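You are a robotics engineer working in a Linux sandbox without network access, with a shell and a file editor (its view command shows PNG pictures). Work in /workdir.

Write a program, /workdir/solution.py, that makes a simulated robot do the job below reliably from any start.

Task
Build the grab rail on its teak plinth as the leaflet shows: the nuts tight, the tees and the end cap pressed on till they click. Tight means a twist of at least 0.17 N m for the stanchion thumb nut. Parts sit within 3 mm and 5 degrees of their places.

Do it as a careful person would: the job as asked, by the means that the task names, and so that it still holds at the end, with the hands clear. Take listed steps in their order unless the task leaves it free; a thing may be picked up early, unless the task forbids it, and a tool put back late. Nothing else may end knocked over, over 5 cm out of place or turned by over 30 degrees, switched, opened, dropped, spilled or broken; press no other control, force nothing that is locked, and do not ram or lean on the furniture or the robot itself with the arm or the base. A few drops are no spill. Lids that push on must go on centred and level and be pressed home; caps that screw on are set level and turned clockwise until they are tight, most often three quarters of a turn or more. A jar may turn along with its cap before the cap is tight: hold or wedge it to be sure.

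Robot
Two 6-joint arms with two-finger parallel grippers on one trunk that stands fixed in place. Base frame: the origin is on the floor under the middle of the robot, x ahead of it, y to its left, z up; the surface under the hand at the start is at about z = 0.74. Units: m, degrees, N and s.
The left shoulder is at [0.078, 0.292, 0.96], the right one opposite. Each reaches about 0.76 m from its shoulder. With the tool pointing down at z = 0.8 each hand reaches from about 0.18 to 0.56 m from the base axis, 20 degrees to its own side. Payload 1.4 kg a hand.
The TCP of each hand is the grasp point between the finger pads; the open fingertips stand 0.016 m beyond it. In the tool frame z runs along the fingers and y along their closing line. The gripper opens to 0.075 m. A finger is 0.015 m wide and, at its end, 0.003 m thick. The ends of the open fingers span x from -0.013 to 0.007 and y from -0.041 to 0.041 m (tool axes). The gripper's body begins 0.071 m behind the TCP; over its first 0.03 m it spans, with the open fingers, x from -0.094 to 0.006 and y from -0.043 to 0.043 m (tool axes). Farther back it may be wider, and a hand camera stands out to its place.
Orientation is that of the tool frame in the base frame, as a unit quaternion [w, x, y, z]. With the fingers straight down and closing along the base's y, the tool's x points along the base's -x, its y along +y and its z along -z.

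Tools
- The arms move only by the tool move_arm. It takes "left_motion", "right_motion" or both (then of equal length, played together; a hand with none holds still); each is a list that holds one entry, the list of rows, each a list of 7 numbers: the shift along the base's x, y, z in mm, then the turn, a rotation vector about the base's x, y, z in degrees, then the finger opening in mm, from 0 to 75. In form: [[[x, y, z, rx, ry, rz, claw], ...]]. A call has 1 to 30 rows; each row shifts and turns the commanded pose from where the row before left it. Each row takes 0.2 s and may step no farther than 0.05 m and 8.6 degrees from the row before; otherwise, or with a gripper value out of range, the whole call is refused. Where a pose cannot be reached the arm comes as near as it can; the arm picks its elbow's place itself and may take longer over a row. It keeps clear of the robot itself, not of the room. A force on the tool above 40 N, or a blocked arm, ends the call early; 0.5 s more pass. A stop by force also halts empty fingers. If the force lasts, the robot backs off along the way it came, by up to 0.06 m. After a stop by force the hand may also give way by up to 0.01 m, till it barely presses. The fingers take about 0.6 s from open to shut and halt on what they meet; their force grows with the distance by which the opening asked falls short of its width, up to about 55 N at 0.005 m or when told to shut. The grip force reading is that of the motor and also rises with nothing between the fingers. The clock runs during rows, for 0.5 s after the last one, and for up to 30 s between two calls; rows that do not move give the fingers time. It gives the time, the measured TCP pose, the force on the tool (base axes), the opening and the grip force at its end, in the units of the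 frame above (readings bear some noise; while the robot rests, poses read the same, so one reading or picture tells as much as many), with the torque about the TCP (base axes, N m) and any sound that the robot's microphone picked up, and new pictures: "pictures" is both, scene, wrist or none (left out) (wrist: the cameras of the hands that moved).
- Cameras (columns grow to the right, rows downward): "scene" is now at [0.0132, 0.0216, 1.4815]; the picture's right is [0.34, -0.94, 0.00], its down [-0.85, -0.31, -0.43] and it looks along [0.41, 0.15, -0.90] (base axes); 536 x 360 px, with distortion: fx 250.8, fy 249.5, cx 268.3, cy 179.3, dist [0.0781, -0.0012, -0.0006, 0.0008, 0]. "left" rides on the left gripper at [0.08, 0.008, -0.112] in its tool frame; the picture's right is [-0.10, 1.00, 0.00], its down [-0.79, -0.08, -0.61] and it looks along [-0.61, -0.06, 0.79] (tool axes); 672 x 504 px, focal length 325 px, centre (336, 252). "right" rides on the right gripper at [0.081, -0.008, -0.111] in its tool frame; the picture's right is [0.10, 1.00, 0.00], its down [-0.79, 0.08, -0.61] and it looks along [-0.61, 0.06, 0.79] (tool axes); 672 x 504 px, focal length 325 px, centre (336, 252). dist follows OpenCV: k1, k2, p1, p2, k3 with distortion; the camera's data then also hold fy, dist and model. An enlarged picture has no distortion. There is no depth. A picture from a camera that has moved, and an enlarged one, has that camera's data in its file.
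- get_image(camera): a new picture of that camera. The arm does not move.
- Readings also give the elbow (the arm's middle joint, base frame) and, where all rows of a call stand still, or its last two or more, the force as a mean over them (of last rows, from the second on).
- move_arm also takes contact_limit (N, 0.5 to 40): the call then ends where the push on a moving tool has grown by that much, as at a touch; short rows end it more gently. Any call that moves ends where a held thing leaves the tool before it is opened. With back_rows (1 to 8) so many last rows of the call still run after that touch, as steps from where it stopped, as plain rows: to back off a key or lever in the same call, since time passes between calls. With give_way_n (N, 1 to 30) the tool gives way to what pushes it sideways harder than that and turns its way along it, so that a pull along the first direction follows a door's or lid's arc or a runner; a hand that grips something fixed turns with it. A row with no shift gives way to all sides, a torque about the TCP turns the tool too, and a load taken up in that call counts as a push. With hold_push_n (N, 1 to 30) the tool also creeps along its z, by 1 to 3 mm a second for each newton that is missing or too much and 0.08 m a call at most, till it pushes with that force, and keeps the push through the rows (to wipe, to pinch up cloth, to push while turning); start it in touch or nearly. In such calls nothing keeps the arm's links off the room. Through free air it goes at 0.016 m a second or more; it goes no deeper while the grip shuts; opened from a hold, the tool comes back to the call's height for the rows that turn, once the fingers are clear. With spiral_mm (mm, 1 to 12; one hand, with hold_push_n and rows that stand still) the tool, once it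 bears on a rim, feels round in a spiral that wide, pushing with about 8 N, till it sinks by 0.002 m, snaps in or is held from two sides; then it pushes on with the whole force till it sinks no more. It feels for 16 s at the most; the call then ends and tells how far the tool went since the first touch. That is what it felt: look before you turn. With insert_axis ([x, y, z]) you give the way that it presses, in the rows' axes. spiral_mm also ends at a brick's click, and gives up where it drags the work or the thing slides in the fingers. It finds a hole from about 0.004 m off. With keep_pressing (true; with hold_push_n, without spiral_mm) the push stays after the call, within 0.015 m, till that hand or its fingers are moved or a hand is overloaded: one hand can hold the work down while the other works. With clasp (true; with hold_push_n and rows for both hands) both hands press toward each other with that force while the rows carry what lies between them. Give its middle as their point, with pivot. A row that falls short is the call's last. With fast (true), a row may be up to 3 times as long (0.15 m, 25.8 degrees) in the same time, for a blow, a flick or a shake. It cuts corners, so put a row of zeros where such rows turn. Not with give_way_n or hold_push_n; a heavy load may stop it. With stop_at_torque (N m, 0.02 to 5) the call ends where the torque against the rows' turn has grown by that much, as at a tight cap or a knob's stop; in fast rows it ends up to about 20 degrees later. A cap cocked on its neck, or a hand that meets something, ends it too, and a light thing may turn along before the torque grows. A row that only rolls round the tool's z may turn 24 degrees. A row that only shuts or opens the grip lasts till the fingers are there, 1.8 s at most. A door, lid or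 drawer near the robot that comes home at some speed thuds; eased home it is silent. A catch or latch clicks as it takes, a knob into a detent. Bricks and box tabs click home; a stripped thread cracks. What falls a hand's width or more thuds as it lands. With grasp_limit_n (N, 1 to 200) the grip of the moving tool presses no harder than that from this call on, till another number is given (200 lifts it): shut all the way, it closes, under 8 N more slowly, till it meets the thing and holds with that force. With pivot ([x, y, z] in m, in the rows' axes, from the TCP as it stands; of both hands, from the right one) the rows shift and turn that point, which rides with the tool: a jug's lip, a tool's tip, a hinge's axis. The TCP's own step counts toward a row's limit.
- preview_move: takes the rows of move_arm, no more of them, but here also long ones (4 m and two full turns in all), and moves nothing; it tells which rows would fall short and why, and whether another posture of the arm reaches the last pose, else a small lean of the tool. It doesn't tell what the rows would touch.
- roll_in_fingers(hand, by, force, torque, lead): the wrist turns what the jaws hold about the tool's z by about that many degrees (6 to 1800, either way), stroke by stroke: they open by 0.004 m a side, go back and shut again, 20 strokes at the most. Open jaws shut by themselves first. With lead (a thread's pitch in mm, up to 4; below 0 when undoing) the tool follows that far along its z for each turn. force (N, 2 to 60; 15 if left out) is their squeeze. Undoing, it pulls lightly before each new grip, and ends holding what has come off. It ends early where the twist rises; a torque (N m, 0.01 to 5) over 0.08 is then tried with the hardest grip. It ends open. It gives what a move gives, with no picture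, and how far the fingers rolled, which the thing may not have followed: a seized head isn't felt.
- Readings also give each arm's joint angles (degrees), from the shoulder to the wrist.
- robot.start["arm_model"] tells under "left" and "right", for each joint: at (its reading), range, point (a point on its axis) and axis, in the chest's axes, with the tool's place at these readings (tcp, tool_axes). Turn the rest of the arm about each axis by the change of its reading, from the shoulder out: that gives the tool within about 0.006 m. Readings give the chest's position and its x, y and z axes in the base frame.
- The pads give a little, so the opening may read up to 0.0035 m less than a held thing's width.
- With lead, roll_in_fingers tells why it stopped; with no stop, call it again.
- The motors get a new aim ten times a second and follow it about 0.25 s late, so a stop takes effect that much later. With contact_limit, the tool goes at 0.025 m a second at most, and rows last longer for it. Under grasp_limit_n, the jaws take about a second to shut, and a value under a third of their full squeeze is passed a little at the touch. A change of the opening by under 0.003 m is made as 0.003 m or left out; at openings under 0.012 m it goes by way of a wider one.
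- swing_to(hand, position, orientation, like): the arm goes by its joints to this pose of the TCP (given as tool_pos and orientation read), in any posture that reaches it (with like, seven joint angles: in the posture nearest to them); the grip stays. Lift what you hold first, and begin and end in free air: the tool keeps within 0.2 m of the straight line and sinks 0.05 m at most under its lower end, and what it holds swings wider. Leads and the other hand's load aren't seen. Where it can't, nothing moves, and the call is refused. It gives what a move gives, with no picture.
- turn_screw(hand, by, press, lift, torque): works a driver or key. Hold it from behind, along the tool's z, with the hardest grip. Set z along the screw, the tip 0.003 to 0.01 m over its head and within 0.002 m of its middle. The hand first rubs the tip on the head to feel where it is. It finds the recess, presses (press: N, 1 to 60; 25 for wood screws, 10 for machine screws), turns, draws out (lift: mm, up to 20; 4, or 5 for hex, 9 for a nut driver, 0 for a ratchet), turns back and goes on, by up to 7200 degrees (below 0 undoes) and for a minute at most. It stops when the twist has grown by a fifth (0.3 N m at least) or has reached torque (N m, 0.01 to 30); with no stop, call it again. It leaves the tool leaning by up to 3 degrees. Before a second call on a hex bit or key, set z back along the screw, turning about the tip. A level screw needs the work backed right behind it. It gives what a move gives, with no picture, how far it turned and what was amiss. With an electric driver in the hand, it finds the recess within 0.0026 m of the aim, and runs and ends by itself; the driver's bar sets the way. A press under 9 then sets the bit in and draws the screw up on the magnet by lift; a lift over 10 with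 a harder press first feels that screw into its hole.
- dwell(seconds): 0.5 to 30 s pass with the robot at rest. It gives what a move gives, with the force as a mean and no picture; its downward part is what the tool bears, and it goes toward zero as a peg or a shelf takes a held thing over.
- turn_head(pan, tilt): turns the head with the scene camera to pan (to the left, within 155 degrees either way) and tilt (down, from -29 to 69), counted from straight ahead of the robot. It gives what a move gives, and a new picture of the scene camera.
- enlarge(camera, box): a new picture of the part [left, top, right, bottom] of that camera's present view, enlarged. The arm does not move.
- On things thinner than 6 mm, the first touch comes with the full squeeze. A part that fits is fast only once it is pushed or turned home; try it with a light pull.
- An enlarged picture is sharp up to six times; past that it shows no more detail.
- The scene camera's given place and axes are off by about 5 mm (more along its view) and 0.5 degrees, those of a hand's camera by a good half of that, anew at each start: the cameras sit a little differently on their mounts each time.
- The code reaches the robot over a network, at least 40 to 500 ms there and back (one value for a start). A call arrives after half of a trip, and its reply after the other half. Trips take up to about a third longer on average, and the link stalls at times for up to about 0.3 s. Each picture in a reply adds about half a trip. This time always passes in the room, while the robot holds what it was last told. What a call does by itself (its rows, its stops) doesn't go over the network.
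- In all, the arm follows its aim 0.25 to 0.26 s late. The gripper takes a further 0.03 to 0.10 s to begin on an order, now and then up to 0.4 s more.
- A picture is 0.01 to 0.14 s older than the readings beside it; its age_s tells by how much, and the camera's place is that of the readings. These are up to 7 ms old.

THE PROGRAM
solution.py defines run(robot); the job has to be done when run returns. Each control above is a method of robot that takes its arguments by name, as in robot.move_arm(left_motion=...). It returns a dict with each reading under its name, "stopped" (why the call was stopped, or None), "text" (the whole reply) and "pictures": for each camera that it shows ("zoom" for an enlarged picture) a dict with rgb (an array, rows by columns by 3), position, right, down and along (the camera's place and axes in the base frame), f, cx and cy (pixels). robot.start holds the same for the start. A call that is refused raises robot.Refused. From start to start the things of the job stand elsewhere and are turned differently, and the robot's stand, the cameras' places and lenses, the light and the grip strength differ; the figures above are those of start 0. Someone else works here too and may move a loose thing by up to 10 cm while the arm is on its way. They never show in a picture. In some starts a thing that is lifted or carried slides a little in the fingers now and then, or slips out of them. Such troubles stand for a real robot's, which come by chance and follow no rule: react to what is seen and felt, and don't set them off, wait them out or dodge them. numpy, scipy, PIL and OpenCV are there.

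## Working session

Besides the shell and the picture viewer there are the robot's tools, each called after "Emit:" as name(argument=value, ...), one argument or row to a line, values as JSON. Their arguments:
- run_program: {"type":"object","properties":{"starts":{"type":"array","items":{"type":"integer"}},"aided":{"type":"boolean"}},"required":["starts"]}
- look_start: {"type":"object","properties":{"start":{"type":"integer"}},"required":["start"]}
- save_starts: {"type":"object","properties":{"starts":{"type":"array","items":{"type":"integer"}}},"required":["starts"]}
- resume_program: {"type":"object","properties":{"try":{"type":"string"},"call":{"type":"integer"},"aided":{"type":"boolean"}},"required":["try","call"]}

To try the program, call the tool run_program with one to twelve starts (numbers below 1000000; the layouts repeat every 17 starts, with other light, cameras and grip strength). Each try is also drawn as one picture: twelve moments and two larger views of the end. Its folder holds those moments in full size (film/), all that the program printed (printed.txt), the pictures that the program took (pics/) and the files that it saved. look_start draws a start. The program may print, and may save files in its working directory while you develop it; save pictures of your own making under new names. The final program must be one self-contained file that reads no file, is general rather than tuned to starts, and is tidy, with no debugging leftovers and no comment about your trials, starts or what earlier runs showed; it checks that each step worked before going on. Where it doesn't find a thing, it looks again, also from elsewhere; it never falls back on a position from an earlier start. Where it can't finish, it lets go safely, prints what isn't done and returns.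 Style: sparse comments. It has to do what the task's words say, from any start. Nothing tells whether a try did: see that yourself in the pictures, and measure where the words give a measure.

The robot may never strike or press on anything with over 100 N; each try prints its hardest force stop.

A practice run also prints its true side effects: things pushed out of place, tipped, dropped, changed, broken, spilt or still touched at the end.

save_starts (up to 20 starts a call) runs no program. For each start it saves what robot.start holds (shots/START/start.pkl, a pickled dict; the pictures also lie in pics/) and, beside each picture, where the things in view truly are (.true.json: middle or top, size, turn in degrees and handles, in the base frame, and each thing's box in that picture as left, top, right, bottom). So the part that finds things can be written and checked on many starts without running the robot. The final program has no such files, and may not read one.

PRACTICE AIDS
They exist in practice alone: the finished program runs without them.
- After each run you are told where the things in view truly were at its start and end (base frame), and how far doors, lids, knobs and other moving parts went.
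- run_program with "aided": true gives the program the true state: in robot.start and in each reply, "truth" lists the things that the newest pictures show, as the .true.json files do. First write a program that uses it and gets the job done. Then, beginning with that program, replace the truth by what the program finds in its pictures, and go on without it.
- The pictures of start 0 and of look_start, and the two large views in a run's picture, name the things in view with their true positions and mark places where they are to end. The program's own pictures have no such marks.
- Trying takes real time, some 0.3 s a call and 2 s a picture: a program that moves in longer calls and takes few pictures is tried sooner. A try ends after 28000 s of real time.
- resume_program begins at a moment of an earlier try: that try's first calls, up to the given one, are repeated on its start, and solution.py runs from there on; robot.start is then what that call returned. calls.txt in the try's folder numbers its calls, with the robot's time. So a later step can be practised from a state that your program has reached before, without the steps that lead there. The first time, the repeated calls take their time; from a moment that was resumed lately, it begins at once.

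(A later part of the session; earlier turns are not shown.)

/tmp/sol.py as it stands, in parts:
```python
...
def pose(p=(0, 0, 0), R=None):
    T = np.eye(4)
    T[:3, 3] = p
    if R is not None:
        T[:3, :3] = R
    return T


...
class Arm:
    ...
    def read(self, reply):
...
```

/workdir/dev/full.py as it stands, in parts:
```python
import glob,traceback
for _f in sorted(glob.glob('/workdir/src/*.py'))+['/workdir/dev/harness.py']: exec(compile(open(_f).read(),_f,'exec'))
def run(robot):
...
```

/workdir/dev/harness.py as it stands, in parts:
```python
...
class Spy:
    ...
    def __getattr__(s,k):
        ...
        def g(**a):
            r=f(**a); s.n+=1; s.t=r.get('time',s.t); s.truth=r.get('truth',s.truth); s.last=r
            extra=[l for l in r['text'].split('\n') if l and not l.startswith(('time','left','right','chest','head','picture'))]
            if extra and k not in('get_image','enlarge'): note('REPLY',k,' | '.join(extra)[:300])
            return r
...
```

```bash
cd /workdir; cut -c1-330 runs/049_start5/notes.txt | tail -40; echo; grep -v stroke runs/049_start8/notes.txt | cut -c1-250
```

```text
[58 97s] CHECKPOINT 3 58
[64 104s] TROUBLE lay Missing the pad is not where it was @ lay>bring>fetch>pick 
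[75 113s] survey [('plinth', 411, 141, 765), ('leaflet', 755, 122, 872), ('tube', 530, 198, 763), ('grip', 586, 197, 769), ('rest', 563, 195, 756), ('pad', 444, -75, 744), ('stanchion', 359, -162, 773), ('stanchion', 412, 402, 773), ('nut', 579, -236, 747), ('nut', 602, -66, 747), ('nut', 592, 449, 747), ('nut', 644, 394, 747), 
[82 131s] pick pad [-1.7 -1.9  2.6] [-1.8 -0.9  3.2] [29.2 53.5 77.8 42.5 96.7 32.4]
[83 134s] pick again [0.8 1.  2.9] [0.9 3.3 3.9]
[90 142s] line_up 0 [ 0.2 -2.  26.3  0.2 -2.3 25.9] [-0.1 -0.2  0.2]
[92 144s] line_up 1 [-0.5 -1.9 24.9 -0.5 -1.7 24.3] [ 0.4 -0.3 -0.1]
[94 147s] line_up 2 [-0.6 -1.6 23.  -0.6 -1.8 22.7] [ 0.4 -0.1  0.1]
[96 149s] line_up 3 [ 0.2 -0.9 24.1  0.2 -1.4 23.8] [ 0.1 -0.1  0.2]
[98 151s] ENTRY pad 23 17.9 [-0.7 -1.5  0.2]
[102 156s] LEFT pad [ 0.1 -0.  -0.3 -0.1  0.  -0.1]
[102 156s] CHECKPOINT 4 102
[110 171s] pick stanchion [ 0.9 -1.8  0.7] [-2.7 -0.5  1.8] [-14.7  40.4  93.6  44.8  89.9 -14.7]
[117 178s] line_up 0 [-1.2  1.9 16.7 -1.2  2.6 16.5] [-0.3 -0.1 -0.4]
[119 180s] line_up 1 [-2.6  0.7 17.9 -2.6  0.9 17.6] [ 0.2 -0.2 -0.1]
[121 182s] line_up 2 [ 0.5 -1.  18.2  0.5 -1.5 19. ] [0.2 0.5 0.3]
[123 185s] ENTRY stanchion 15 17.0 [-0.8  0.5  4.8]
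[125 191s] WIGGLE 4.1 [-3.8  1.3 -1.9]
[129 195s] LEFT stanchion [ 0.4 -0.1  0.  -0.8 -0.1  0.1]
[129 195s] CHECKPOINT 5 129
[137 210s] pick stanchion [-1.9 -0.7 -2.6] [-2.  -1.3  0.8] [ 25.   26.  121.   20.4  89.7  -7. ]
[138 212s] pick again [-0.2  0.  -1.3] [-0.1 -1.   1.6]
[145 219s] line_up 0 [-0.8 -0.8 11.6 -0.8 -1.  10.6] [-0.2 -0.6  0.1]
[147 221s] line_up 1 [-1.8 -1.  16.3 -1.8 -1.  16. ] [ 0.5 -0.2 -0. ]
[149 224s] line_up 2 [-0.  -0.5 18.4 -0.  -0.9 17.7] [-0.  -0.4  0.2]
[151 226s] ENTRY stanchion 15 15.1 [4.4 2.9 2.6]
[153 232s] WIGGLE -1.1 [-6.7 -6.8 -2.6]
[157 236s] LEFT stanchion [ 0.8  0.  -1.3  0.6 -0.5 -0.2]
[157 236s] CHECKPOINT 6 157
[165 250s] pick nut [ 0.2 -1.7  1.7] [-11.1  -2.7   2.2] [-15.9  65.7  53.7  38.6  88.6  -4.7]
[166 252s] TROUBLE fasten Missing the fingers did not close on the nut @ fasten>set_nut>bring>fetch>pick 
[177 260s] TROUBLE fasten Missing the plinth is not to be seen @ recover>recover>survey>__init__>find_plinth 
[186 266s] survey [('plinth', 413, 141, 765), ('leaflet', 755, 122, 872), ('tube', 529, 197, 763), ('grip', 586, 193, 769), ('rest', 563, 192, 756), ('nut', 602, -66, 747), ('nut', 579, -236, 747), ('nut', 612, 459, 747), ('nut', 644, 394, 747), ('tee', 498, -144, 755), ('tee', 529, 412, 755), ('cap', 613, -2, 753)] [266.2 489.5
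[194 284s] pick nut [-1.8  1.8  1.5] [-6.7 -2.   1.1] [-16.1  75.3  34.4  48.6  92.5   4. ]
[195 287s] pick again [ 0.6 -0.3 -0. ] [-6.5 -3.2  0.9]
[197 289s] TROUBLE fasten Missing the nut is not in the fingers as it should be @ fasten>set_nut>bring>fetch>pick 
[208 297s] TROUBLE fasten Missing the plinth is not to be seen @ recover>recover>survey>__init__>find_plinth 
[217 303s] TROUBLE fasten Missing the plinth is not to be seen @ recover>recover>survey>__init__>find_plinth 
[226 308s] TROUBLE fasten Missing the plinth is not to be seen @ recover>recover>survey>__init__>find_plinth 
[253 323s] END [('teak plinth', [0.416, 0.147, 0.763], -92.0), ('stanchion pad', [0.419, 0.246, 0.767], -92.0), ('rail stanchion', [0.421, 0.246, 0.804], -92.0), ('stanchion pad', [0.413, 0.048, 0.767], -92.0), ('rail stanchion', [0.414, 0.046, 0.804], -92.0), ('leather grip', [0.595, 0.199, 0.769], -177.0), ('grab rail tube', [

[11 10s] survey [('plinth', 319, 78, 765), ('leaflet', 667, 17, 872), ('tube', 432, 79, 763), ('grip', 489, 73, 769), ('rest', 464, 72, 755), ('pad', 274, -116, 744), ('pad', 329, 291, 744), ('stanchion', 276, -188, 773), ('stanchion', 447, 346, 773)
[32 58s] CHECKPOINT 1 32
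[32 58s] CHECKPOINT 2 32
[40 73s] pick pad [-1.4 -0.2 -0.5] [0.1 1.  1.2] [ -1.5  30.9 122.1  30.2  89.6  17. ]
[47 81s] line_up 0 [-0.7  1.7 26.6 -0.7  1.6 26.4] [-0.2  0.2 -0.1]
[49 84s] line_up 1 [-0.4  0.6 26.4 -0.4  0.4 26.1] [-0.1  0.1 -0.2]
[51 86s] ENTRY pad 23 14.9 [0.4 0.3 1.3]
[55 91s] LEFT pad [-0.  -0.2 -0.3 -0.1  0.6 -0.2]
[55 91s] CHECKPOINT 3 55
[62 107s] pick pad [0.1 0.7 1.1] [-0.4 -0.6  1.5] [ 36.   30.  122.9  27.6  91.5  40.9]
[69 115s] line_up 0 [-0.5 -1.2 26.5 -0.5 -1.5 26.5] [ 0.3 -0.   0.2]
[71 117s] line_up 1 [ 0.1 -0.2 26.8  0.1 -0.  26.8] [ 0.  -0.  -0.1]
[73 120s] ENTRY pad 23 15.3 [ 1.1 -0.3  1.8]
[77 125s] LEFT pad [-0.7  0.1 -0.1  0.3  0.1  0.1]
[77 125s] CHECKPOINT 4 77
[86 143s] pick stanchion [1.9 1.9 2. ] [ 0.4 -0.6  1.1] [-9.2 43.2 89.1 46.  91.3 21.2]
[87 146s] pick again [1.1 0.  0.7] [ 3.9 -0.7  0.2]
[94 155s] line_up 0 [-4.1 -0.4 13.9 -4.1  0.3 15.5] [ 0.2 -0.9  0.4]
[96 157s] line_up 1 [-1.3  0.2 17.5 -1.3  0.2 17.7] [ 0.3 -0.1 -0. ]
[98 160s] ENTRY stanchion 15 14.0 [-1.4  1.6  6.8]
[100 166s] WIGGLE 5.7 [-4.   1.1 -1.1]
[104 171s] LEFT stanchion [ 0.1  0.1 -0.4 -0.5 -0.1  0.5]
[104 171s] CHECKPOINT 5 104
[110 185s] pick stanchion [-0.9  1.2 -0.5] [-0.9 -0.5  2.7] [ 29.3  16.2 134.3  25.1  89.7 -10.8]
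[117 193s] line_up 0 [-1.8 -2.1 15.6 -1.8 -1.8 14.8] [ 0.3 -0.5 -0.2]
[119 196s] line_up 1 [-1.5 -0.5 15.8 -1.5 -0.5 15.4] [ 0.2 -0.2 -0. ]
[121 198s] line_up 2 [-0.3  0.8 18.  -0.3  0.3 18.3] [-0.1  0.2  0.3]
[123 201s] ENTRY stanchion 15 6.6 [-0.1 -1.  -0.8]
[127 205s] LEFT stanchion [ 0.2  0.2 -0.4  0.6 -0.1  0.1]
[127 205s] CHECKPOINT 6 127
[136 227s] pick nut [-0.3 -1.3 -0. ] [-0.2 -0.1  1.1] [-0.1 65.1 54.4 58.4 91.  10.4]
[143 238s] line_up 0 [-0.7  0.8  8.4] [-0.2  0.2 -0. ]
[145 240s] line_up 1 [-0.4 -0.4  8.5] [ 0.2 -0.4  0.1]
[147 243s] ENTRY nut 5.0 1.5 [1.9 0.3 4.5]
[149 249s] WIGGLE 1.5 [-4.2  1.1  1.4]
[152 252s] LEFT nut [-0.4  0.2  0.6 -0.1 -0.1 -0. ]
[152 252s] window left 0 48 -90
[189 374s] REPLY move_arm stopped in row 18 (left hand): the torque grew by the amount asked; the commanded pose is now the measured one
[194 379s] nut seat [ 49.9 100.6  35.5]
[194 379s] CHECKPOINT 7 194
[202 398s] pick nut [ 1.  -3.   2.3] [0.5 1.4 1.4] [ 14.7  60.6  64.1  57.8  89.4 -65. ]
[203 400s] pick again [-1.7  0.4 -0.4] [-4.1  1.5  1.1]
[210 410s] line_up 0 [-1.1 -0.   8.9] [ 0.2 -0.1 -0. ]
[212 413s] line_up 1 [-1.6  1.4  9.5] [-0.3  0.4 -0.3]
[214 416s] line_up 2 [-0.4  0.6  8.1] [-0.2 -0.1 -0.2]
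[216 418s] ENTRY nut 5.0 1.3 [0.9 0.  5.1]
[219 421s] LEFT nut [-0.   0.4 -1.  -0.1 -0.1  0. ]
[219 421s] window left 0 -72 -150
[284 577s] REPLY move_arm stopped in row 4 (left hand): the torque grew by the amount asked; the commanded pose is now the measured one
[289 582s] nut seat [-50.2 100.   34.3]
[289 582s] CHECKPOINT 8 289
[298 600s] pick nut [ 0.   0.9 -0.4] [ 1.7 -0.4  0.9] [11.5 47.8 89.  38.9 91.9  1.5]
[305 608s] line_up 0 [-0.6 -1.3  6.8] [ 0.4 -0.5  0.2]
[307 611s] line_up 1 [-1.2 -0.6  6.7] [ 0.1 -0.3  0. ]
[309 614s] line_up 2 [-0.5  0.6  7.8] [0.2 0.  0.2]
[311 616s] ENTRY nut 5.0 2.3 [-0.2 -1.2  2.7]
[313 623s] WIGGLE -0.3 [-4.4 -4.1  1.1]
[316 626s] LEFT nut [-0.  -0.3 -0.9  0.1  0.  -0. ]
[316 626s] window right 0 108 -30
[353 755s] REPLY move_arm stopped in row 19 (right hand): the torque grew by the amount asked; the commanded pose is now the measured one
[358 760s] nut seat [  50.  -100.2   34.7]
[358 760s] CHECKPOINT 9 358
[365 769s] pick nut [-0.7  1.3  0.2] [ 1.1 -0.5  2.1] [17.7 52.5 79.7 43.6 91.8  7.4]
[372 779s] line_up 0 [-2.1 -0.3  8.8] [-0.2 -0.1 -0. ]
[374 782s] line_up 1 [-0.6 -0.4 10.2] [-0.4  0.2  0.2]
[376 785s] ENTRY nut 5.0 -0.8 [ 0.6 -1.6  2.8]
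[379 788s] LEFT nut [-0.2 -0.3 -1.3  0.1 -0.2 -0. ]
[379 788s] window left 0 -72 -174
[430 932s] REPLY move_arm stopped in row 7 (left hand): the torque grew by the amount asked; the commanded pose is now the measured one
[435 936s] nut seat [ -50.  -100.2   35.5]
[435 936s] CHECKPOINT 10 435
[442 948s] pick tee [-1.3  0.9 -0.2] [-0.2 -0.5  1. ] [  4.2  39.9 120.7  26.7 119.3 -83.2]
[449 962s] REPLY move_arm the left forearm leant on something, up to 17 N | stops so far: 1 | stopped in row 2 (left hand): the arm was blocked (forearm on something outside); the commanded pose is now the measured one
[449 962s] TROUBLE set_tee Stopped stopped in row 2 (left hand): the arm was blocked (forearm on something outside); the commanded pose is now the measured one @ set_tee>bring>fetch>put_down>run_up>play 
[450 962s] REPLY swing_to stops so far: 1
[451 964s] REPLY move_arm stops so far: 1
[452 965s] REPLY move_arm stops so far: 1
[453 972s] REPLY move_arm stops so far: 1
[454 973s] REPLY turn_head stops so far: 1
[460 973s] survey [('plinth', 319, 78, 765), ('leaflet', 668, 17, 872), ('tube', 432, 79, 763), ('grip', 489, 73, 769), ('rest', 464, 72, 755), ('tee', 380, -118, 755), ('cap', 403, -222, 753)] [171.5 442.9]
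[462 985s] REPLY move_arm stops so far: 1
[463 988s] REPLY move_arm stops so far: 1 | stopped in row 10 (left hand): the force on the tool changed by as much as was asked; the commanded pose now lies on the row's line, as far along as the tool got
[464 989s] REPLY move_arm stops so far: 1
[465 990s] REPLY swing_to stops so far: 1
[466 992s] REPLY move_arm stops so far: 1
[467 996s] REPLY move_arm stops so far: 1
[468 997s] REPLY turn_head stops so far: 1
[474 997s] survey [('plinth', 319, 78, 765), ('leaflet', 667, 17, 873), ('tube', 432, 79, 763), ('grip', 489, 71, 769), ('rest', 464, 72, 755), ('tee', 380, -118, 755), ('tee', 336, 372, 755), ('cap', 403, -222, 753)] [171.5 442.9]
[475 1009s] REPLY move_arm stops so far: 1
[477 1011s] REPLY move_arm stops so far: 1
[479 1014s] REPLY move_arm stops so far: 1
[481 1017s] REPLY move_arm stops so far: 1
[481 1017s] pick tee [-0.6  0.7 -0.5] [-0.7 -0.6  1.7] [  4.6  48.8 103.2  51.9 112.5 -48. ]
[482 1019s] REPLY move_arm stops so far: 1
[483 1020s] REPLY move_arm stops so far: 1
[485 1028s] REPLY move_arm stops so far: 1
[487 1030s] REPLY move_arm the left forearm leant on something, up to 23 N | stops so far: 1
[488 1034s] REPLY move_arm the left forearm leant on something, up to 43 N | hardest press of base, trunk or arm so far: 43 N | stops so far: 2, the hardest at 40 N | stopped in row 13 (left hand): the force on the tool passed its limit at 40 N (the 
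[488 1034s] TROUBLE set_tee Stopped stopped in row 13 (left hand): the force on the tool passed its limit at 40 N (the readings are from after the stop); the commanded pose is now the measured one @ set_tee>bring>fetch>put_down>advance>play 
[489 1035s] REPLY swing_to the left forearm leant on something, up to 5 N | hardest press of base, trunk or arm so far: 43 N | stops so far: 2, the hardest at 40 N
[490 1036s] REPLY move_arm hardest press of base, trunk or arm so far: 43 N | stops so far: 2, the hardest at 40 N
[491 1037s] REPLY move_arm hardest press of base, trunk or arm so far: 43 N | stops so far: 2, the hardest at 40 N
[492 1043s] REPLY move_arm hardest press of base, trunk or arm so far: 43 N | stops so far: 2, the hardest at 40 N
[493 1045s] REPLY turn_head hardest press of base, trunk or arm so far: 43 N | stops so far: 2, the hardest at 40 N
[499 1045s] survey [('plinth', 319, 78, 765), ('leaflet', 667, 17, 873), ('tube', 432, 79, 763), ('grip', 489, 73, 769), ('rest', 464, 72, 755), ('tee', 380, -118, 755), ('cap', 403, -222, 753)] [171.5 442.9]
[501 1058s] REPLY move_arm hardest press of base, trunk or arm so far: 43 N | stops so far: 2, the hardest at 40 N
[502 1061s] REPLY move_arm hardest press of base, trunk or arm so far: 43 N | stops so far: 2, the hardest at 40 N
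[503 1062s] REPLY move_arm hardest press of base, trunk or arm so far: 43 N | stops so far: 2, the hardest at 40 N
[504 1063s] REPLY swing_to hardest press of base, trunk or arm so far: 43 N | stops so far: 2, the hardest at 40 N
[505 1064s] REPLY move_arm hardest press of base, trunk or arm so far: 43 N | stops so far: 2, the hardest at 40 N
[506 1070s] REPLY move_arm hardest press of base, trunk or arm so far: 43 N | stops so far: 2, the hardest at 40 N
[507 1071s] REPLY turn_head hardest press of base, trunk or arm so far: 43 N | stops so far: 2, the hardest at 40 N
[513 1071s] survey [('plinth', 319, 78, 765), ('leaflet', 667, 17, 873), ('tube', 431, 80, 763), ('grip', 489, 73, 769), ('rest', 464, 72, 755), ('tee', 335, 375, 755), ('tee', 380, -118, 755), ('cap', 402, -222, 753)] [171.5 442.9]
[514 1083s] REPLY move_arm hardest press of base, trunk or arm so far: 43 N | stops so far: 2, the hardest at 40 N
[516 1084s] REPLY move_arm hardest press of base, trunk or arm so far: 43 N | stops so far: 2, the hardest at 40 N
[518 1087s] REPLY move_arm hardest press of base, trunk or arm so far: 43 N | stops so far: 2, the hardest at 40 N
[520 1090s] REPLY move_arm hardest press of base, trunk or arm so far: 43 N | stops so far: 2, the hardest at 40 N
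[521 1093s] REPLY move_arm hardest press of base, trunk or arm so far: 43 N | stops so far: 2, the hardest at 40 N
[521 1093s] pick tee [-0.4  0.5 -0.6] [ 0.  -1.1  2.8] [  8.5  40.2 120.8  33.5 117.6 -68.6]
[522 1094s] REPLY move_arm hardest press of base, trunk or arm so far: 43 N | stops so far: 2, the hardest at 40 N
[523 1095s] REPLY move_arm hardest press of base, trunk or arm so far: 43 N | stops so far: 2, the hardest at 40 N
[525 1103s] REPLY move_arm hardest press of base, trunk or arm so far: 43 N | stops so far: 2, the hardest at 40 N
[526 1104s] REPLY move_arm hardest press of base, trunk or arm so far: 43 N | stops so far: 2, the hardest at 40 N
[528 1107s] REPLY move_arm the left forearm leant on something, up to 23 N | hardest press of base, trunk or arm so far: 43 N | stops so far: 2, the hardest at 40 N
[529 1110s] REPLY move_arm the left forearm leant on something, up to 40 N | hardest press of base, trunk or arm so far: 43 N | stops so far: 3, the hardest at 40 N | stopped in row 14 (left hand): the force on the tool passed its limit at 40 N (the 
[529 1110s] TROUBLE set_tee Stopped stopped in row 14 (left hand): the force on the tool passed its limit at 40 N (the readings are from after the stop); the commanded pose is now the measured one @ set_tee>bring>fetch>put_down>advance>play 
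[530 1111s] REPLY swing_to the left forearm leant on something, up to 6 N | hardest press of base, trunk or arm so far: 43 N | stops so far: 3, the hardest at 40 N
[531 1113s] REPLY move_arm hardest press of base, trunk or arm so far: 43 N | stops so far: 3, the hardest at 40 N
[532 1114s] REPLY move_arm hardest press of base, trunk or arm so far: 43 N | stops so far: 3, the hardest at 40 N
[533 1120s] REPLY move_arm hardest press of base, trunk or arm so far: 43 N | stops so far: 3, the hardest at 40 N
[534 1121s] REPLY turn_head hardest press of base, trunk or arm so far: 43 N | stops so far: 3, the hardest at 40 N
[540 1121s] survey [('plinth', 319, 78, 765), ('leaflet', 667, 17, 873), ('tube', 432, 79, 763), ('grip', 489, 73, 769), ('rest', 464, 72, 755), ('tee', 380, -118, 755), ('cap', 402, -222, 753)] [171.5 442.9]
[542 1134s] REPLY move_arm hardest press of base, trunk or arm so far: 43 N | stops so far: 3, the hardest at 40 N
< truncated lines 176-397 >
...press of base, trunk or arm so far: 43 N | stops so far: 4, the hardest at 84 N
[798 1577s] shove 231 232.0 [-0.6  1.3 -0.9 -0.2  0.   0.1] [ 1.   2.6 -0.5] [ 0.8 -0.1  0. ]
[799 1578s] REPLY move_arm hardest press of base, trunk or arm so far: 43 N | stops so far: 4, the hardest at 84 N
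[799 1578s] shove 220 219.7 [ 0.2 -0.  -0.4 -0.1  0.  -0.1] [ 1.7  1.  -1.4] [ 0.6  0.2 -0.3]
[800 1580s] REPLY move_arm hardest press of base, trunk or arm so far: 43 N | stops so far: 4, the hardest at 84 N
[800 1580s] shove 209 209.5 [-0.1  0.8 -0.1 -0.   0.   0. ] [ 0.6  1.7 -2.4] [ 0.7  1.2 -0.4]
[801 1582s] REPLY move_arm hardest press of base, trunk or arm so far: 43 N | stops so far: 4, the hardest at 84 N
[801 1582s] shove 198 200.2 [-0.2  2.4  0.2  0.3 -0.  -0. ] [-0.5  3.7 -1.8] [0.  0.5 0.1]
[802 1583s] REPLY move_arm hardest press of base, trunk or arm so far: 43 N | stops so far: 4, the hardest at 84 N
[802 1583s] shove 187 187.8 [ 0.   1.   0.2  0.4 -0.  -0.2] [ 0.6  1.6 -1.8] [0.1 0.3 0.4]
[803 1585s] REPLY move_arm hardest press of base, trunk or arm so far: 43 N | stops so far: 4, the hardest at 84 N
[803 1585s] shove 176 183.0 [-0.1  7.2  0.1  1.7 -0.  -0.1] [-0.1  5.1 -0.5] [-0.1 -0.8 -0.1]
[804 1587s] REPLY move_arm hardest press of base, trunk or arm so far: 43 N | stops so far: 4, the hardest at 84 N
[804 1587s] shove 165 181.2 [-0.5 16.3  0.2  3.8 -0.   0.1] [ 0.3  8.  -1.9] [ 0.5 -1.   0.7]
[805 1589s] REPLY move_arm hardest press of base, trunk or arm so far: 43 N | stops so far: 4, the hardest at 84 N
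[805 1589s] shove 161 180.8 [-0.4 19.4  0.3  4.6 -0.   0.1] [-0.6  8.9 -2.2] [0.2 0.4 0.7]
[806 1590s] REPLY move_arm hardest press of base, trunk or arm so far: 43 N | stops so far: 4, the hardest at 84 N
[806 1590s] shove 177 183.0 [ 1.8  5.7 -0.   2.1 -0.  -0.1] [-3.3 -0.3 -2.3] [ 0.3 -0.3  0.4]
[807 1596s] REPLY move_arm hardest press of base, trunk or arm so far: 43 N | stops so far: 4, the hardest at 84 N
[808 1598s] REPLY move_arm hardest press of base, trunk or arm so far: 43 N | stops so far: 4, the hardest at 84 N
[808 1598s] shove 166 180.7 [ 0.1 14.3  0.1  3.2 -0.   0.1] [ 0.9  7.4 -1.9] [-0.5 -2.8 -0.2]
[809 1600s] REPLY move_arm hardest press of base, trunk or arm so far: 43 N | stops so far: 4, the hardest at 84 N
[809 1600s] shove 161 179.7 [-0.5 18.9  0.2  4.6 -0.   0.1] [ 3.2  8.  -0.9] [-1.3 -3.7 -0.5]
[810 1601s] REPLY move_arm hardest press of base, trunk or arm so far: 43 N | stops so far: 4, the hardest at 84 N
[810 1601s] shove 177 181.6 [ 1.1  4.8 -1.2  2.2 -0.   0. ] [ 2.7 -0.3 -2.5] [-2.2 -3.1  0.1]
[811 1607s] REPLY move_arm hardest press of base, trunk or arm so far: 43 N | stops so far: 4, the hardest at 84 N
[812 1609s] REPLY move_arm hardest press of base, trunk or arm so far: 43 N | stops so far: 4, the hardest at 84 N
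[812 1609s] shove 166 179.8 [-0.5 14.  -0.5  3.  -0.   0.3] [ 1.2  6.  -1.7] [-1.5 -3.6  0.8]
[813 1611s] REPLY move_arm hardest press of base, trunk or arm so far: 43 N | stops so far: 4, the hardest at 84 N
[813 1611s] shove 160 178.7 [-0.8 18.7 -0.2  4.3 -0.   0.2] [-1.5  8.3 -3.6] [-1.7 -2.5  0.4]
[814 1612s] REPLY move_arm hardest press of base, trunk or arm so far: 43 N | stops so far: 4, the hardest at 84 N
[814 1612s] shove 176 181.1 [ 1.6  5.2 -0.6  1.8 -0.   0. ] [ 2.9 -0.6 -3. ] [-1.2 -1.8 -0.2]
[815 1618s] REPLY move_arm hardest press of base, trunk or arm so far: 43 N | stops so far: 4, the hardest at 84 N
[816 1620s] REPLY move_arm hardest press of base, trunk or arm so far: 43 N | stops so far: 4, the hardest at 84 N
[816 1620s] shove 165 180.2 [ 0.3 15.2  0.2  3.6 -0.   0.2] [ 2.7  7.3 -2.3] [-2.3 -3.   0.4]
[817 1622s] REPLY move_arm hardest press of base, trunk or arm so far: 43 N | stops so far: 4, the hardest at 84 N
[817 1622s] shove 160 179.3 [ 0.2 18.9  0.3  4.4 -0.   0.1] [ 1.1  8.2 -3.5] [-2.3 -2.3  0.5]
[818 1623s] REPLY move_arm hardest press of base, trunk or arm so far: 43 N | stops so far: 4, the hardest at 84 N
[818 1623s] shove 176 181.9 [ 1.   5.6 -1.7  1.8 -0.   0.1] [ 2.8 -0.3  0. ] [-1.2 -1.2 -0.6]
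[819 1630s] REPLY move_arm hardest press of base, trunk or arm so far: 43 N | stops so far: 4, the hardest at 84 N
[820 1632s] REPLY move_arm hardest press of base, trunk or arm so far: 43 N | stops so far: 4, the hardest at 84 N
[820 1632s] shove 165 180.1 [-0.8 14.8 -0.3  2.8 -0.   0.4] [ 2.4  5.6 -1.9] [-2.1 -3.  -0.1]
[821 1633s] REPLY move_arm hardest press of base, trunk or arm so far: 43 N | stops so far: 4, the hardest at 84 N
[821 1633s] shove 160 179.0 [-0.8 18.7  0.2  4.4 -0.   0.3] [ 1.   6.7 -2.1] [-1.3 -3.5  0.3]
[821 1633s] TROUBLE thread_tube Failed the tube does not go through @ thread_tube>feed 
[822 1635s] REPLY move_arm hardest press of base, trunk or arm so far: 43 N | stops so far: 4, the hardest at 84 N
[823 1636s] REPLY move_arm hardest press of base, trunk or arm so far: 43 N | stops so far: 4, the hardest at 84 N
[824 1637s] REPLY move_arm hardest press of base, trunk or arm so far: 43 N | stops so far: 4, the hardest at 84 N
[825 1638s] REPLY move_arm hardest press of base, trunk or arm so far: 43 N | stops so far: 4, the hardest at 84 N
[826 1640s] REPLY move_arm hardest press of base, trunk or arm so far: 43 N | stops so far: 4, the hardest at 84 N
[826 1640s] retake [-0. 11.  8.] [ 0.  0. -1.] [-0. -1. -0.] 120.0
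[827 1646s] REPLY move_arm hardest press of base, trunk or arm so far: 43 N | stops so far: 4, the hardest at 84 N
[829 1651s] REPLY move_arm hardest press of base, trunk or arm so far: 43 N | stops so far: 4, the hardest at 84 N
[830 1653s] REPLY move_arm hardest press of base, trunk or arm so far: 43 N | stops so far: 4, the hardest at 84 N
[831 1655s] REPLY move_arm hardest press of base, trunk or arm so far: 43 N | stops so far: 4, the hardest at 84 N
[832 1657s] REPLY move_arm hardest press of base, trunk or arm so far: 43 N | stops so far: 4, the hardest at 84 N
[833 1658s] REPLY move_arm hardest press of base, trunk or arm so far: 43 N | stops so far: 4, the hardest at 84 N
[833 1658s] shove 167 175.2 [-0.   8.  -0.6  1.8 -0.  -0.5] [2.6 5.  1.1] [-0.8 -2.4 -0.4]
[834 1660s] REPLY move_arm hardest press of base, trunk or arm so far: 43 N | stops so far: 4, the hardest at 84 N
[834 1660s] shove 156 173.9 [-0.  17.3 -0.8  3.9 -0.  -0.4] [0.4 8.2 2.9] [-1.7 -2.1  1.2]
[835 1662s] REPLY move_arm hardest press of base, trunk or arm so far: 43 N | stops so far: 4, the hardest at 84 N
[835 1662s] shove 154 173.6 [ 0.1 19.  -1.1  4.5 -0.  -0.3] [0.2 8.3 2.9] [-1.6 -0.5  1.3]
[836 1663s] REPLY move_arm hardest press of base, trunk or arm so far: 43 N | stops so far: 4, the hardest at 84 N
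[836 1663s] shove 170 175.3 [-0.3  5.2 -1.2  1.7 -0.  -0.1] [0.5 0.1 1.3] [-0.7 -2.6  0.1]
[837 1669s] REPLY move_arm hardest press of base, trunk or arm so far: 43 N | stops so far: 4, the hardest at 84 N
[838 1671s] REPLY move_arm hardest press of base, trunk or arm so far: 43 N | stops so far: 4, the hardest at 84 N
[838 1671s] shove 159 166.5 [-0.4  7.4 -1.2  2.  -0.  -0.2] [0.7 1.6 2.4] [-0.5 -1.7 -0.2]
[839 1673s] REPLY move_arm hardest press of base, trunk or arm so far: 43 N | stops so far: 4, the hardest at 84 N
[839 1673s] shove 152 162.3 [-0.2  9.6 -1.1  2.2 -0.   0. ] [-1.7  4.4  1. ] [-1.3 -2.1  0. ]
[840 1674s] REPLY move_arm hardest press of base, trunk or arm so far: 43 N | stops so far: 4, the hardest at 84 N
[841 1676s] REPLY move_arm hardest press of base, trunk or arm so far: 43 N | stops so far: 4, the hardest at 84 N
[842 1680s] REPLY move_arm hardest press of base, trunk or arm so far: 43 N | stops so far: 4, the hardest at 84 N
[843 1682s] REPLY move_arm hardest press of base, trunk or arm so far: 43 N | stops so far: 4, the hardest at 84 N
[843 1682s] shove 150 158.6 [-0.4  8.2 -1.2  2.2 -0.   0. ] [-2.   2.6  1.3] [0.  2.4 3.4]
[844 1684s] REPLY move_arm hardest press of base, trunk or arm so far: 43 N | stops so far: 4, the hardest at 84 N
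[844 1684s] shove 139 145.4 [-0.5  6.  -1.1  2.1 -0.  -0.2] [-2.4  2.6  0.2] [1.2 2.2 3. ]
[845 1686s] REPLY move_arm hardest press of base, trunk or arm so far: 43 N | stops so far: 4, the hardest at 84 N
[845 1686s] shove 128 135.0 [-0.2  6.6 -1.   2.  -0.  -0.1] [-1.3  2.2  1.1] [0.3 2.2 3.1]
[846 1687s] REPLY move_arm hardest press of base, trunk or arm so far: 43 N | stops so far: 4, the hardest at 84 N
[846 1687s] shove 121 128.0 [-0.6  6.7 -1.1  1.9 -0.   0. ] [-2.8  1.5  0.8] [0.1 1.2 2.1]
[847 1689s] REPLY move_arm hardest press of base, trunk or arm so far: 43 N | stops so far: 4, the hardest at 84 N
[847 1689s] shove 116 122.3 [-0.7  6.  -1.   1.8 -0.  -0.1] [-3.   3.5  0.4] [0.9 1.9 2.5]
[848 1691s] REPLY move_arm hardest press of base, trunk or arm so far: 43 N | stops so far: 4, the hardest at 84 N
[848 1691s] shove 106 119.2 [-0.4 12.8 -0.9  2.9 -0.  -0. ] [-1.1  7.6  3.3] [0.8 1.8 2.6]
[849 1692s] REPLY move_arm hardest press of base, trunk or arm so far: 43 N | stops so far: 4, the hardest at 84 N
[849 1692s] shove 116 120.8 [-0.2  4.6 -1.2  1.6 -0.  -0. ] [1.1 0.7 5.5] [0.3 2.2 2.3]
[849 1692s] CHECKPOINT 13 849
[850 1698s] REPLY move_arm hardest press of base, trunk or arm so far: 43 N | stops so far: 4, the hardest at 84 N
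[852 1700s] REPLY move_arm hardest press of base, trunk or arm so far: 43 N | stops so far: 4, the hardest at 84 N
[854 1703s] REPLY move_arm hardest press of base, trunk or arm so far: 43 N | stops so far: 4, the hardest at 84 N
[856 1706s] REPLY move_arm hardest press of base, trunk or arm so far: 43 N | stops so far: 4, the hardest at 84 N
[857 1708s] REPLY move_arm hardest press of base, trunk or arm so far: 43 N | stops so far: 4, the hardest at 84 N
[857 1708s] pick cap [0.2 0.1 1.1] [1.2 3.4 3.1] [ 32.7  49.  100.6  42.8 119.3 -65.1]
[858 1710s] REPLY move_arm hardest press of base, trunk or arm so far: 43 N | stops so far: 4, the hardest at 84 N
[859 1711s] REPLY move_arm hardest press of base, trunk or arm so far: 43 N | stops so far: 4, the hardest at 84 N
[861 1716s] REPLY move_arm hardest press of base, trunk or arm so far: 43 N | stops so far: 4, the hardest at 84 N
[863 1719s] REPLY move_arm hardest press of base, trunk or arm so far: 43 N | stops so far: 4, the hardest at 84 N
[864 1719s] line_up 0 [ -2.7 -23.4  -0.5] [-0.3  0.2  0.1]
[865 1722s] REPLY move_arm hardest press of base, trunk or arm so far: 43 N | stops so far: 4, the hardest at 84 N
[866 1722s] line_up 1 [ -0.6 -20.8   0.5] [-0.  -0.   0.4]
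[867 1724s] REPLY move_arm hardest press of base, trunk or arm so far: 43 N | stops so far: 4, the hardest at 84 N
[868 1724s] ENTRY cap 17 9.8 [-1.6 -2.1  2.7]
[869 1726s] REPLY move_arm hardest press of base, trunk or arm so far: 43 N | stops so far: 4, the hardest at 84 N
[870 1728s] REPLY move_arm hardest press of base, trunk or arm so far: 43 N | stops so far: 4, the hardest at 84 N
[870 1728s] press 0.25 [(array([ 4.5, -7.5, -3.8]), array([-2. ,  2. ,  0.8, -0. , -0.7,  0.5])), (array([ 3.1,  6.6, -1.8]), array([ 2.4, -2.8, -1. ,  0.8, -0. , -0.7]))] 
[871 1730s] REPLY move_arm hardest press of base, trunk or arm so far: 43 N | stops so far: 4, the hardest at 84 N
[871 1730s] press 0.38 [(array([  1.8, -11.3,  -3.5]), array([-2.2,  2.8,  1. , -0.1, -0.8,  0.6])), (array([ 3.1, 12.4, -1.8]), array([ 1.8, -3.6, -0.6,  0.6, -0.2, -0.8]))] 
[872 1731s] REPLY move_arm heard: snap | hardest press of base, trunk or arm so far: 43 N | stops so far: 4, the hardest at 84 N
[872 1731s] press 0.50 [(array([  1.4, -14.5,  -5.1]), array([-1.9,  4.2,  1.4, -0.3, -1.2,  0.6])), (array([ 2.7, 15.6, -2.1]), array([ 1.6, -4.2, -0.3,  0.5, -0.2, -0.9]))] heard: snap
[873 1734s] REPLY move_arm hardest press of base, trunk or arm so far: 43 N | stops so far: 4, the hardest at 84 N
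[874 1735s] REPLY move_arm hardest press of base, trunk or arm so far: 43 N | stops so far: 4, the hardest at 84 N
[875 1736s] REPLY move_arm hardest press of base, trunk or arm so far: 43 N | stops so far: 4, the hardest at 84 N
[875 1736s] CHECKPOINT 14 875
[876 1740s] REPLY move_arm hardest press of base, trunk or arm so far: 43 N | stops so far: 4, the hardest at 84 N
[877 1742s] REPLY turn_head hardest press of base, trunk or arm so far: 43 N | stops so far: 4, the hardest at 84 N
[878 1742s] grip ends [-79.5  72. ] 0.40 0.03
[879 1747s] REPLY move_arm hardest press of base, trunk or arm so far: 43 N | stops so far: 4, the hardest at 84 N
[881 1750s] REPLY move_arm hardest press of base, trunk or arm so far: 43 N | stops so far: 4, the hardest at 84 N
[882 1752s] REPLY move_arm hardest press of base, trunk or arm so far: 43 N | stops so far: 4, the hardest at 84 N
[883 1754s] REPLY move_arm hardest press of base, trunk or arm so far: 43 N | stops so far: 4, the hardest at 84 N
[884 1756s] REPLY move_arm hardest press of base, trunk or arm so far: 43 N | stops so far: 4, the hardest at 84 N
[885 1758s] REPLY move_arm hardest press of base, trunk or arm so far: 43 N | stops so far: 4, the hardest at 84 N
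[885 1758s] nudge [0.3 3.  0.5] [-2.  -4.3  0.5]
[886 1760s] REPLY move_arm hardest press of base, trunk or arm so far: 43 N | stops so far: 4, the hardest at 84 N
[886 1760s] nudge [0.3 1.5 0.3] [-1.1 -3.2  0.2]
[887 1761s] REPLY move_arm hardest press of base, trunk or arm so far: 43 N | stops so far: 4, the hardest at 84 N
[887 1761s] nudge [0.3 1.  0.6] [-1.7 -3.8  0.1]
[888 1762s] REPLY move_arm hardest press of base, trunk or arm so far: 43 N | stops so far: 4, the hardest at 84 N
[888 1762s] nudge [0.1 0.3 0.5] [-3.5 -4.1  0.2]
[889 1764s] REPLY move_arm hardest press of base, trunk or arm so far: 43 N | stops so far: 4, the hardest at 84 N
[890 1765s] REPLY move_arm hardest press of base, trunk or arm so far: 43 N | stops so far: 4, the hardest at 84 N
[891 1769s] REPLY move_arm hardest press of base, trunk or arm so far: 43 N | stops so far: 4, the hardest at 84 N
[892 1770s] REPLY turn_head hardest press of base, trunk or arm so far: 43 N | stops so far: 4, the hardest at 84 N
[893 1770s] grip ends [-75.8  75.8] 0.40 0.03
[894 1772s] REPLY move_arm hardest press of base, trunk or arm so far: 43 N | stops so far: 4, the hardest at 84 N
[895 1773s] REPLY move_arm hardest press of base, trunk or arm so far: 43 N | stops so far: 4, the hardest at 84 N
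[896 1775s] REPLY move_arm hardest press of base, trunk or arm so far: 43 N | stops so far: 4, the hardest at 84 N
[897 1780s] REPLY move_arm hardest press of base, trunk or arm so far: 43 N | stops so far: 4, the hardest at 84 N
[898 1781s] REPLY turn_head hardest press of base, trunk or arm so far: 43 N | stops so far: 4, the hardest at 84 N
[899 1781s] grip ends [-75.8  75.8] 0.40 0.02
[899 1781s] RESULT 0.0 [   0.1 -123.3  112.2]
[899 1781s] CHECKPOINT 15 899
[899 1781s] END [('teak plinth', [0.319, 0.079, 0.763], -90.0), ('stanchion pad', [0.318, 0.179, 0.767], -90.0), ('rail stanchion', [0.318, 0.179, 0.804], -89.0), ('stanchion pad', [0.319, -0.02, 0.767], -89.0), ('rail stanchion', [0.32, -0.02, 0.804
```

View /workdir/runs/049_start8/film.png

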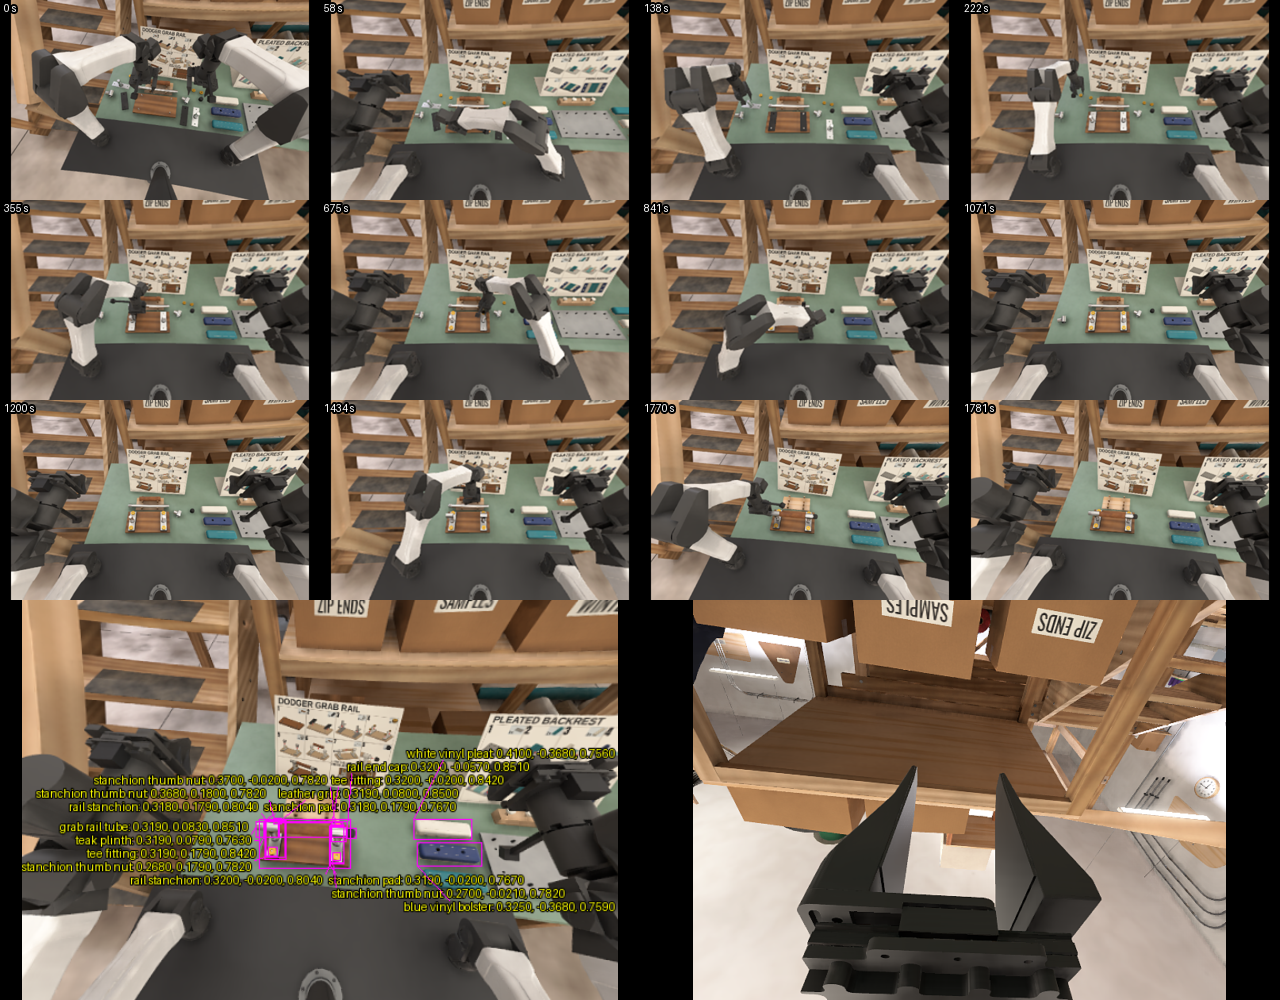

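```bash
cd /workdir && python3 - <<'E'
p='dev/harness.py'; s=open(p).read()
s=s.replace("l.startswith(('time','left','right','chest','head','picture'))]","l.startswith(('time','left','right','chest','head','picture','stops so far','hardest press'))]")
open(p,'w').write(s)
E
cat > dev/n.sh <<'E'
#!/bin/bash
# compact notes: dev/n.sh RUN [from] [to]
sed -E 's/ ?\|? ?hardest press of base[^|]*//; s/ ?\|? ?stops so far[^|]*//; s/; the commanded pose[^@]*//' /workdir/runs/$1/notes.txt | grep -vE 'REPLY [a-z_]+ *$|\] stroke ' | awk -v a=${2:-0} -v b=${3:-99999} '{n=substr($1,2)+0; if(n>=a&&n<=b) print}' | cut -c1-${W:-200}
E
cat > dev/t.sh <<'E'
#!/bin/bash
# troubles only
for r in "$@"; do echo "== $r"; W=${W:-210} /workdir/dev/n.sh $r | grep -E 'TROUBLE|REPLY|RESULT' | grep -vE 'torque grew|heard: snap$'; done
E
chmod +x dev/n.sh dev/t.sh; dev/n.sh 049_start8 541 797 | grep -v survey; head -c 600 runs/049_start8/calls.txt; ls runs/049_start8 runs/049_start8/pics | head -40
```

```text
[571 1181s] pick tee [-0.1  0.3  0.6] [-0.1 -1.7  1.3] [ 10.3  42.9 119.1  35.6 122.  -66. ]
[577 1192s] REPLY move_arm| stopped in row 4 (left hand): the force on the tool passed its limit at 84 N (the readings are from after the stop)
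[577 1192s] TROUBLE set_tee Stopped stopped in row 4 (left hand): the force on the tool passed its limit at 84 N (the readings are from after the stop)@ set_tee>bring>fetch>put_down>run_up>play 
[591 1216s] REPLY move_arm| stopped in row 11 (left hand): the force on the tool changed by as much as was asked
[610 1246s] pick tee [-0.   0.3  0.4] [ 0.4 -1.8  1.7] [  6.6  46.3 107.6  48.1 113.4 -51.3]
[626 1274s] pick tee [-0.2  0.7 -0.5] [ 0.3 -0.3  1.5] [-11.6  31.4 114.3  33.1  91.9  27.8]
[633 1283s] line_up 0 [-2.3 -0.5 23.6 -2.3 -0.5 23.3] [ 0.4 -0.   0.1]
[635 1286s] line_up 1 [-0.7  0.4 23.6 -0.6  0.4 23.7] [-0.2  0.4  0.1]
[637 1288s] ENTRY tee 19.799999999999997 12.0 [0.8 0.2 2.5]
[639 1292s] press 0.25 [(array([ 0.3, -0.2, 11.7]), array([ 1.5,  1.8,  1.6,  0.7, -0.2,  0.2]))] 
[640 1294s] REPLY move_arm heard: snap
[640 1294s] press 0.38 [(array([-0.5,  1. , 13.9]), array([ 1.2,  1.8, -3.2,  0.9, -0.1,  0.1]))] heard: snap
[644 1299s] LEFT tee [-0.  -0.3 -0.3  0.8 -0.7 -0.9]
[644 1299s] CHECKPOINT 11 644
[653 1323s] pick tee [-0.4  0.3  0.5] [0.6 0.7 3. ] [ 33.   43.2  98.8  38.7  91.5 -30.7]
[669 1355s] pick tee [1.5 0.2 2.8] [-2.   2.4  1.7] [ 67.4  79.6  36.   66.8 119.3 -92.1]
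[670 1358s] pick again [ 0.7 -0.7  2.6] [-1.  -0.6 -0.5]
[686 1392s] pick tee [ 0.9 -1.2  1. ] [0.2 0.1 1.4] [ 24.6  33.7 109.5  33.8  94.7  43.7]
[693 1401s] line_up 0 [-3.  -0.9 22.8 -3.1 -0.9 22.7] [ 0.1  0.1 -0.2]
[695 1404s] line_up 1 [-0.5 -2.  22.6 -0.6 -2.  22.3] [ 0.3  0.2 -0.2]
[697 1406s] line_up 2 [ 0.6 -1.7 24.   0.6 -1.7 23.8] [ 0.2 -0.1 -0. ]
[699 1409s] line_up 3 [-0.1 -1.2 23.2 -0.2 -1.2 23.1] [ 0.1 -0.3 -0.2]
[701 1412s] ENTRY tee 19.799999999999997 11.4 [2.8 2.4 3. ]
[703 1415s] press 0.25 [(array([ 2.3,  2.1, 13.6]), array([ 0.3, -0.9,  0.2, -0.2, -0.6,  0.1]))] 
[704 1417s] press 0.38 [(array([ 0.8,  1.5, 16. ]), array([ 0.3, -1.2, -0.5, -0.2, -0.7,  0. ]))] 
[705 1419s] REPLY move_arm heard: snap
[705 1419s] press 0.50 [(array([-0.4, -1. , 17.1]), array([ 0. , -1.6, -4.9, -0.4, -0.5,  0.1]))] heard: snap
[709 1424s] LEFT tee [ 0.3 -0.  -0.6 -0.2 -0.4  0.5]
[709 1424s] CHECKPOINT 12 709
[712 1434s] TROUBLE thread_tube Missing the tube is not where it was @ thread_tube>start_tube>bring>fetch>approach 
[730 1462s] pick tube [ 0.4 -0.3  0. ] [ 3.4 -1.2  0.4] [ 32.7  53.4  75.8  53.8  89.3 -58.4]
[743 1486s] line_up 0 [1.2 6.3 1.1 1.2 6.3 1.1] [-0.1  0.2  0.1]
[745 1489s] line_up 1 [-1.2  6.1  1.  -1.1  6.1  1.1] [-0.1  0.1  0.1]
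[747 1492s] line_up 2 [-0.9  5.9  1.4 -0.8  5.9  1.3] [0.1 0.1 0.2]
[748 1495s] shove 372 375.4 [-1.6  3.4  2.1  1.  -0.  -0.3] [ 2.3  1.2 -1.6] [-1.6 -3.4 -1.1]
[749 1496s] shove 368 368.0 [-2.2  0.  -1.4 -0.   0.   0.2] [-3.   0.5 -2.2] [-2.3 -3.1 -0.5]
[750 1498s] shove 360 360.2 [-2.2  0.3 -1.3 -0.2  0.   0.2] [-2.8  1.5 -2.2] [-2.9 -3.  -0.4]
[751 1499s] shove 352 353.1 [-1.7  1.1 -1.4 -0.1  0.   0.1] [-3.4  2.1 -3.1] [-2.8 -4.3 -1. ]
[759 1512s] pick grip [-2.4 -0.9 -1.7] [-4.  -5.2  0.6] [ 41.7  66.9  48.9  47.3  86.6 -47.7]
[760 1515s] pick again [1.2 1.8 1. ] [ 0.4 -0.4  1.4]
[767 1523s] line_up 0 [-3.3 -2.  36.5 -4.1 -2.  34.8] [ 0.6 -0.2 -0.3]
[769 1526s] line_up 1 [-1.1 -0.6 37.3 -1.5 -0.6 38.5] [-0.4  0.  -0.2]
[773 1532s] grip [ 0.   1.2  0.2 -0.2  1.2  0.2] [ 1.1 -0.5  0.6]
[775 1534s] grip [-1.2  3.2 -0.7 -1.3  3.2 -1.9] [-0.2 -0.6  1.8]
[777 1538s] grip [-0.5 -0.5 -1.2 -0.5 -0.5 -1.1] [1.2 0.3 1.6]
[778 1540s] shove 342 342.7 [-2.1  0.9 -1.1 -0.   0.  -0. ] [-2.   1.2 -2.7] [1.  0.1 1.3]
[779 1542s] shove 331 333.3 [-2.9  2.5 -0.3  0.4 -0.  -0.1] [-3.7  3.  -2.9] [1.1 0.8 1. ]
[780 1543s] shove 320 322.1 [-3.6  2.3 -1.2  0.3 -0.   0.1] [-4.3  2.9 -3.8] [ 0.9 -0.6  2.1]
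[781 1545s] shove 311 313.3 [-3.   2.2 -0.8  0.6 -0.   0. ] [-2.7  1.5 -2.7] [0.4 0.  1.2]
[782 1547s] shove 300 303.4 [-2.9  3.3 -0.4  0.6 -0.  -0.1] [-2.8  2.  -3.9] [0.8 0.4 1.4]
[783 1548s] shove 289 293.3 [-2.8  4.2 -0.   0.9 -0.   0. ] [-3.5  2.3 -2.5] [ 0.3 -0.4  0.4]
[784 1550s] shove 286 290.0 [-1.9  4.2 -0.1  0.9 -0.  -0. ] [-3.7  2.6 -1.6] [0.8 0.5 0.8]
[787 1553s] retake [-0.  10.7  2.6] [ 0.  -0.3 -1. ] [-0.   1.  -0.3] 137.85279433689908
[794 1571s] shove 275 276.2 [-0.7  1.4 -1.3  0.2 -0.   0.1] [ 2.4  2.1 -1.4] [0.3 0.1 0.6]
[795 1572s] shove 264 264.3 [-1.3  0.6 -0.6  0.   0.   0.3] [ 2.2  2.6 -0.4] [-0.5 -0.2  0.5]
[796 1574s] shove 253 253.2 [-0.7  0.5 -0.8 -0.1  0.   0.2] [ 2.8  1.1 -0.7] [-0.5  0.6  1. ]
[797 1575s] shove 242 241.5 [-0.2 -0.3 -0.8 -0.1  0.   0.2] [ 2.9  2.  -1.5] [0.2 0.7 1.3]
1 3.5 s move_arm
2 4.4 s swing_to
3 7.9 s move_arm
4 8.8 s swing_to
5 10.1 s turn_head
6 10.3 s enlarge
7 10.6 s enlarge
8 10.9 s enlarge
9 11.2 s enlarge
10 11.5 s enlarge
11 11.8 s enlarge
12 23.5 s move_arm
13 23.6 s get_image
14 26.6 s move_arm
15 26.8 s get_image
16 29.4 s move_arm
17 29.6 s get_image
18 33.6 s move_arm
19 33.8 s get_image
20 36.6 s move_arm
21 36.8 s get_image
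22 40.7 s move_arm
23 44.6 s move_arm
24 44.8 s get_image
25 47.8 s move_arm
26 48.0 s get_image
27 50.6 s move_arm
28 50.8 s get_image
29 54.8 s move_arm
30 55.2 s get_image
31 58.0 s move_arm
32 58.2 s get_image
runs/049_start8:
all.txt
calls.txt
ck_1.pkl
ck_10.pkl
ck_11.pkl
ck_12.pkl
ck_13.pkl
ck_14.pkl
ck_15.pkl
ck_2.pkl
ck_3.pkl
ck_4.pkl
ck_5.pkl
ck_6.pkl
ck_7.pkl
ck_8.pkl
ck_9.pkl
film
film.png
fits
lag.txt
notes.txt
pics
printed.txt
solution.py

runs/049_start8/pics:
000_left.json
000_left.png
000_right.json
000_right.png
000_scene.json
000_scene.png
006_scene.json
006_scene.png
007_zoom.json
007_zoom.png
008_zoom.json
008_zoom.png
```

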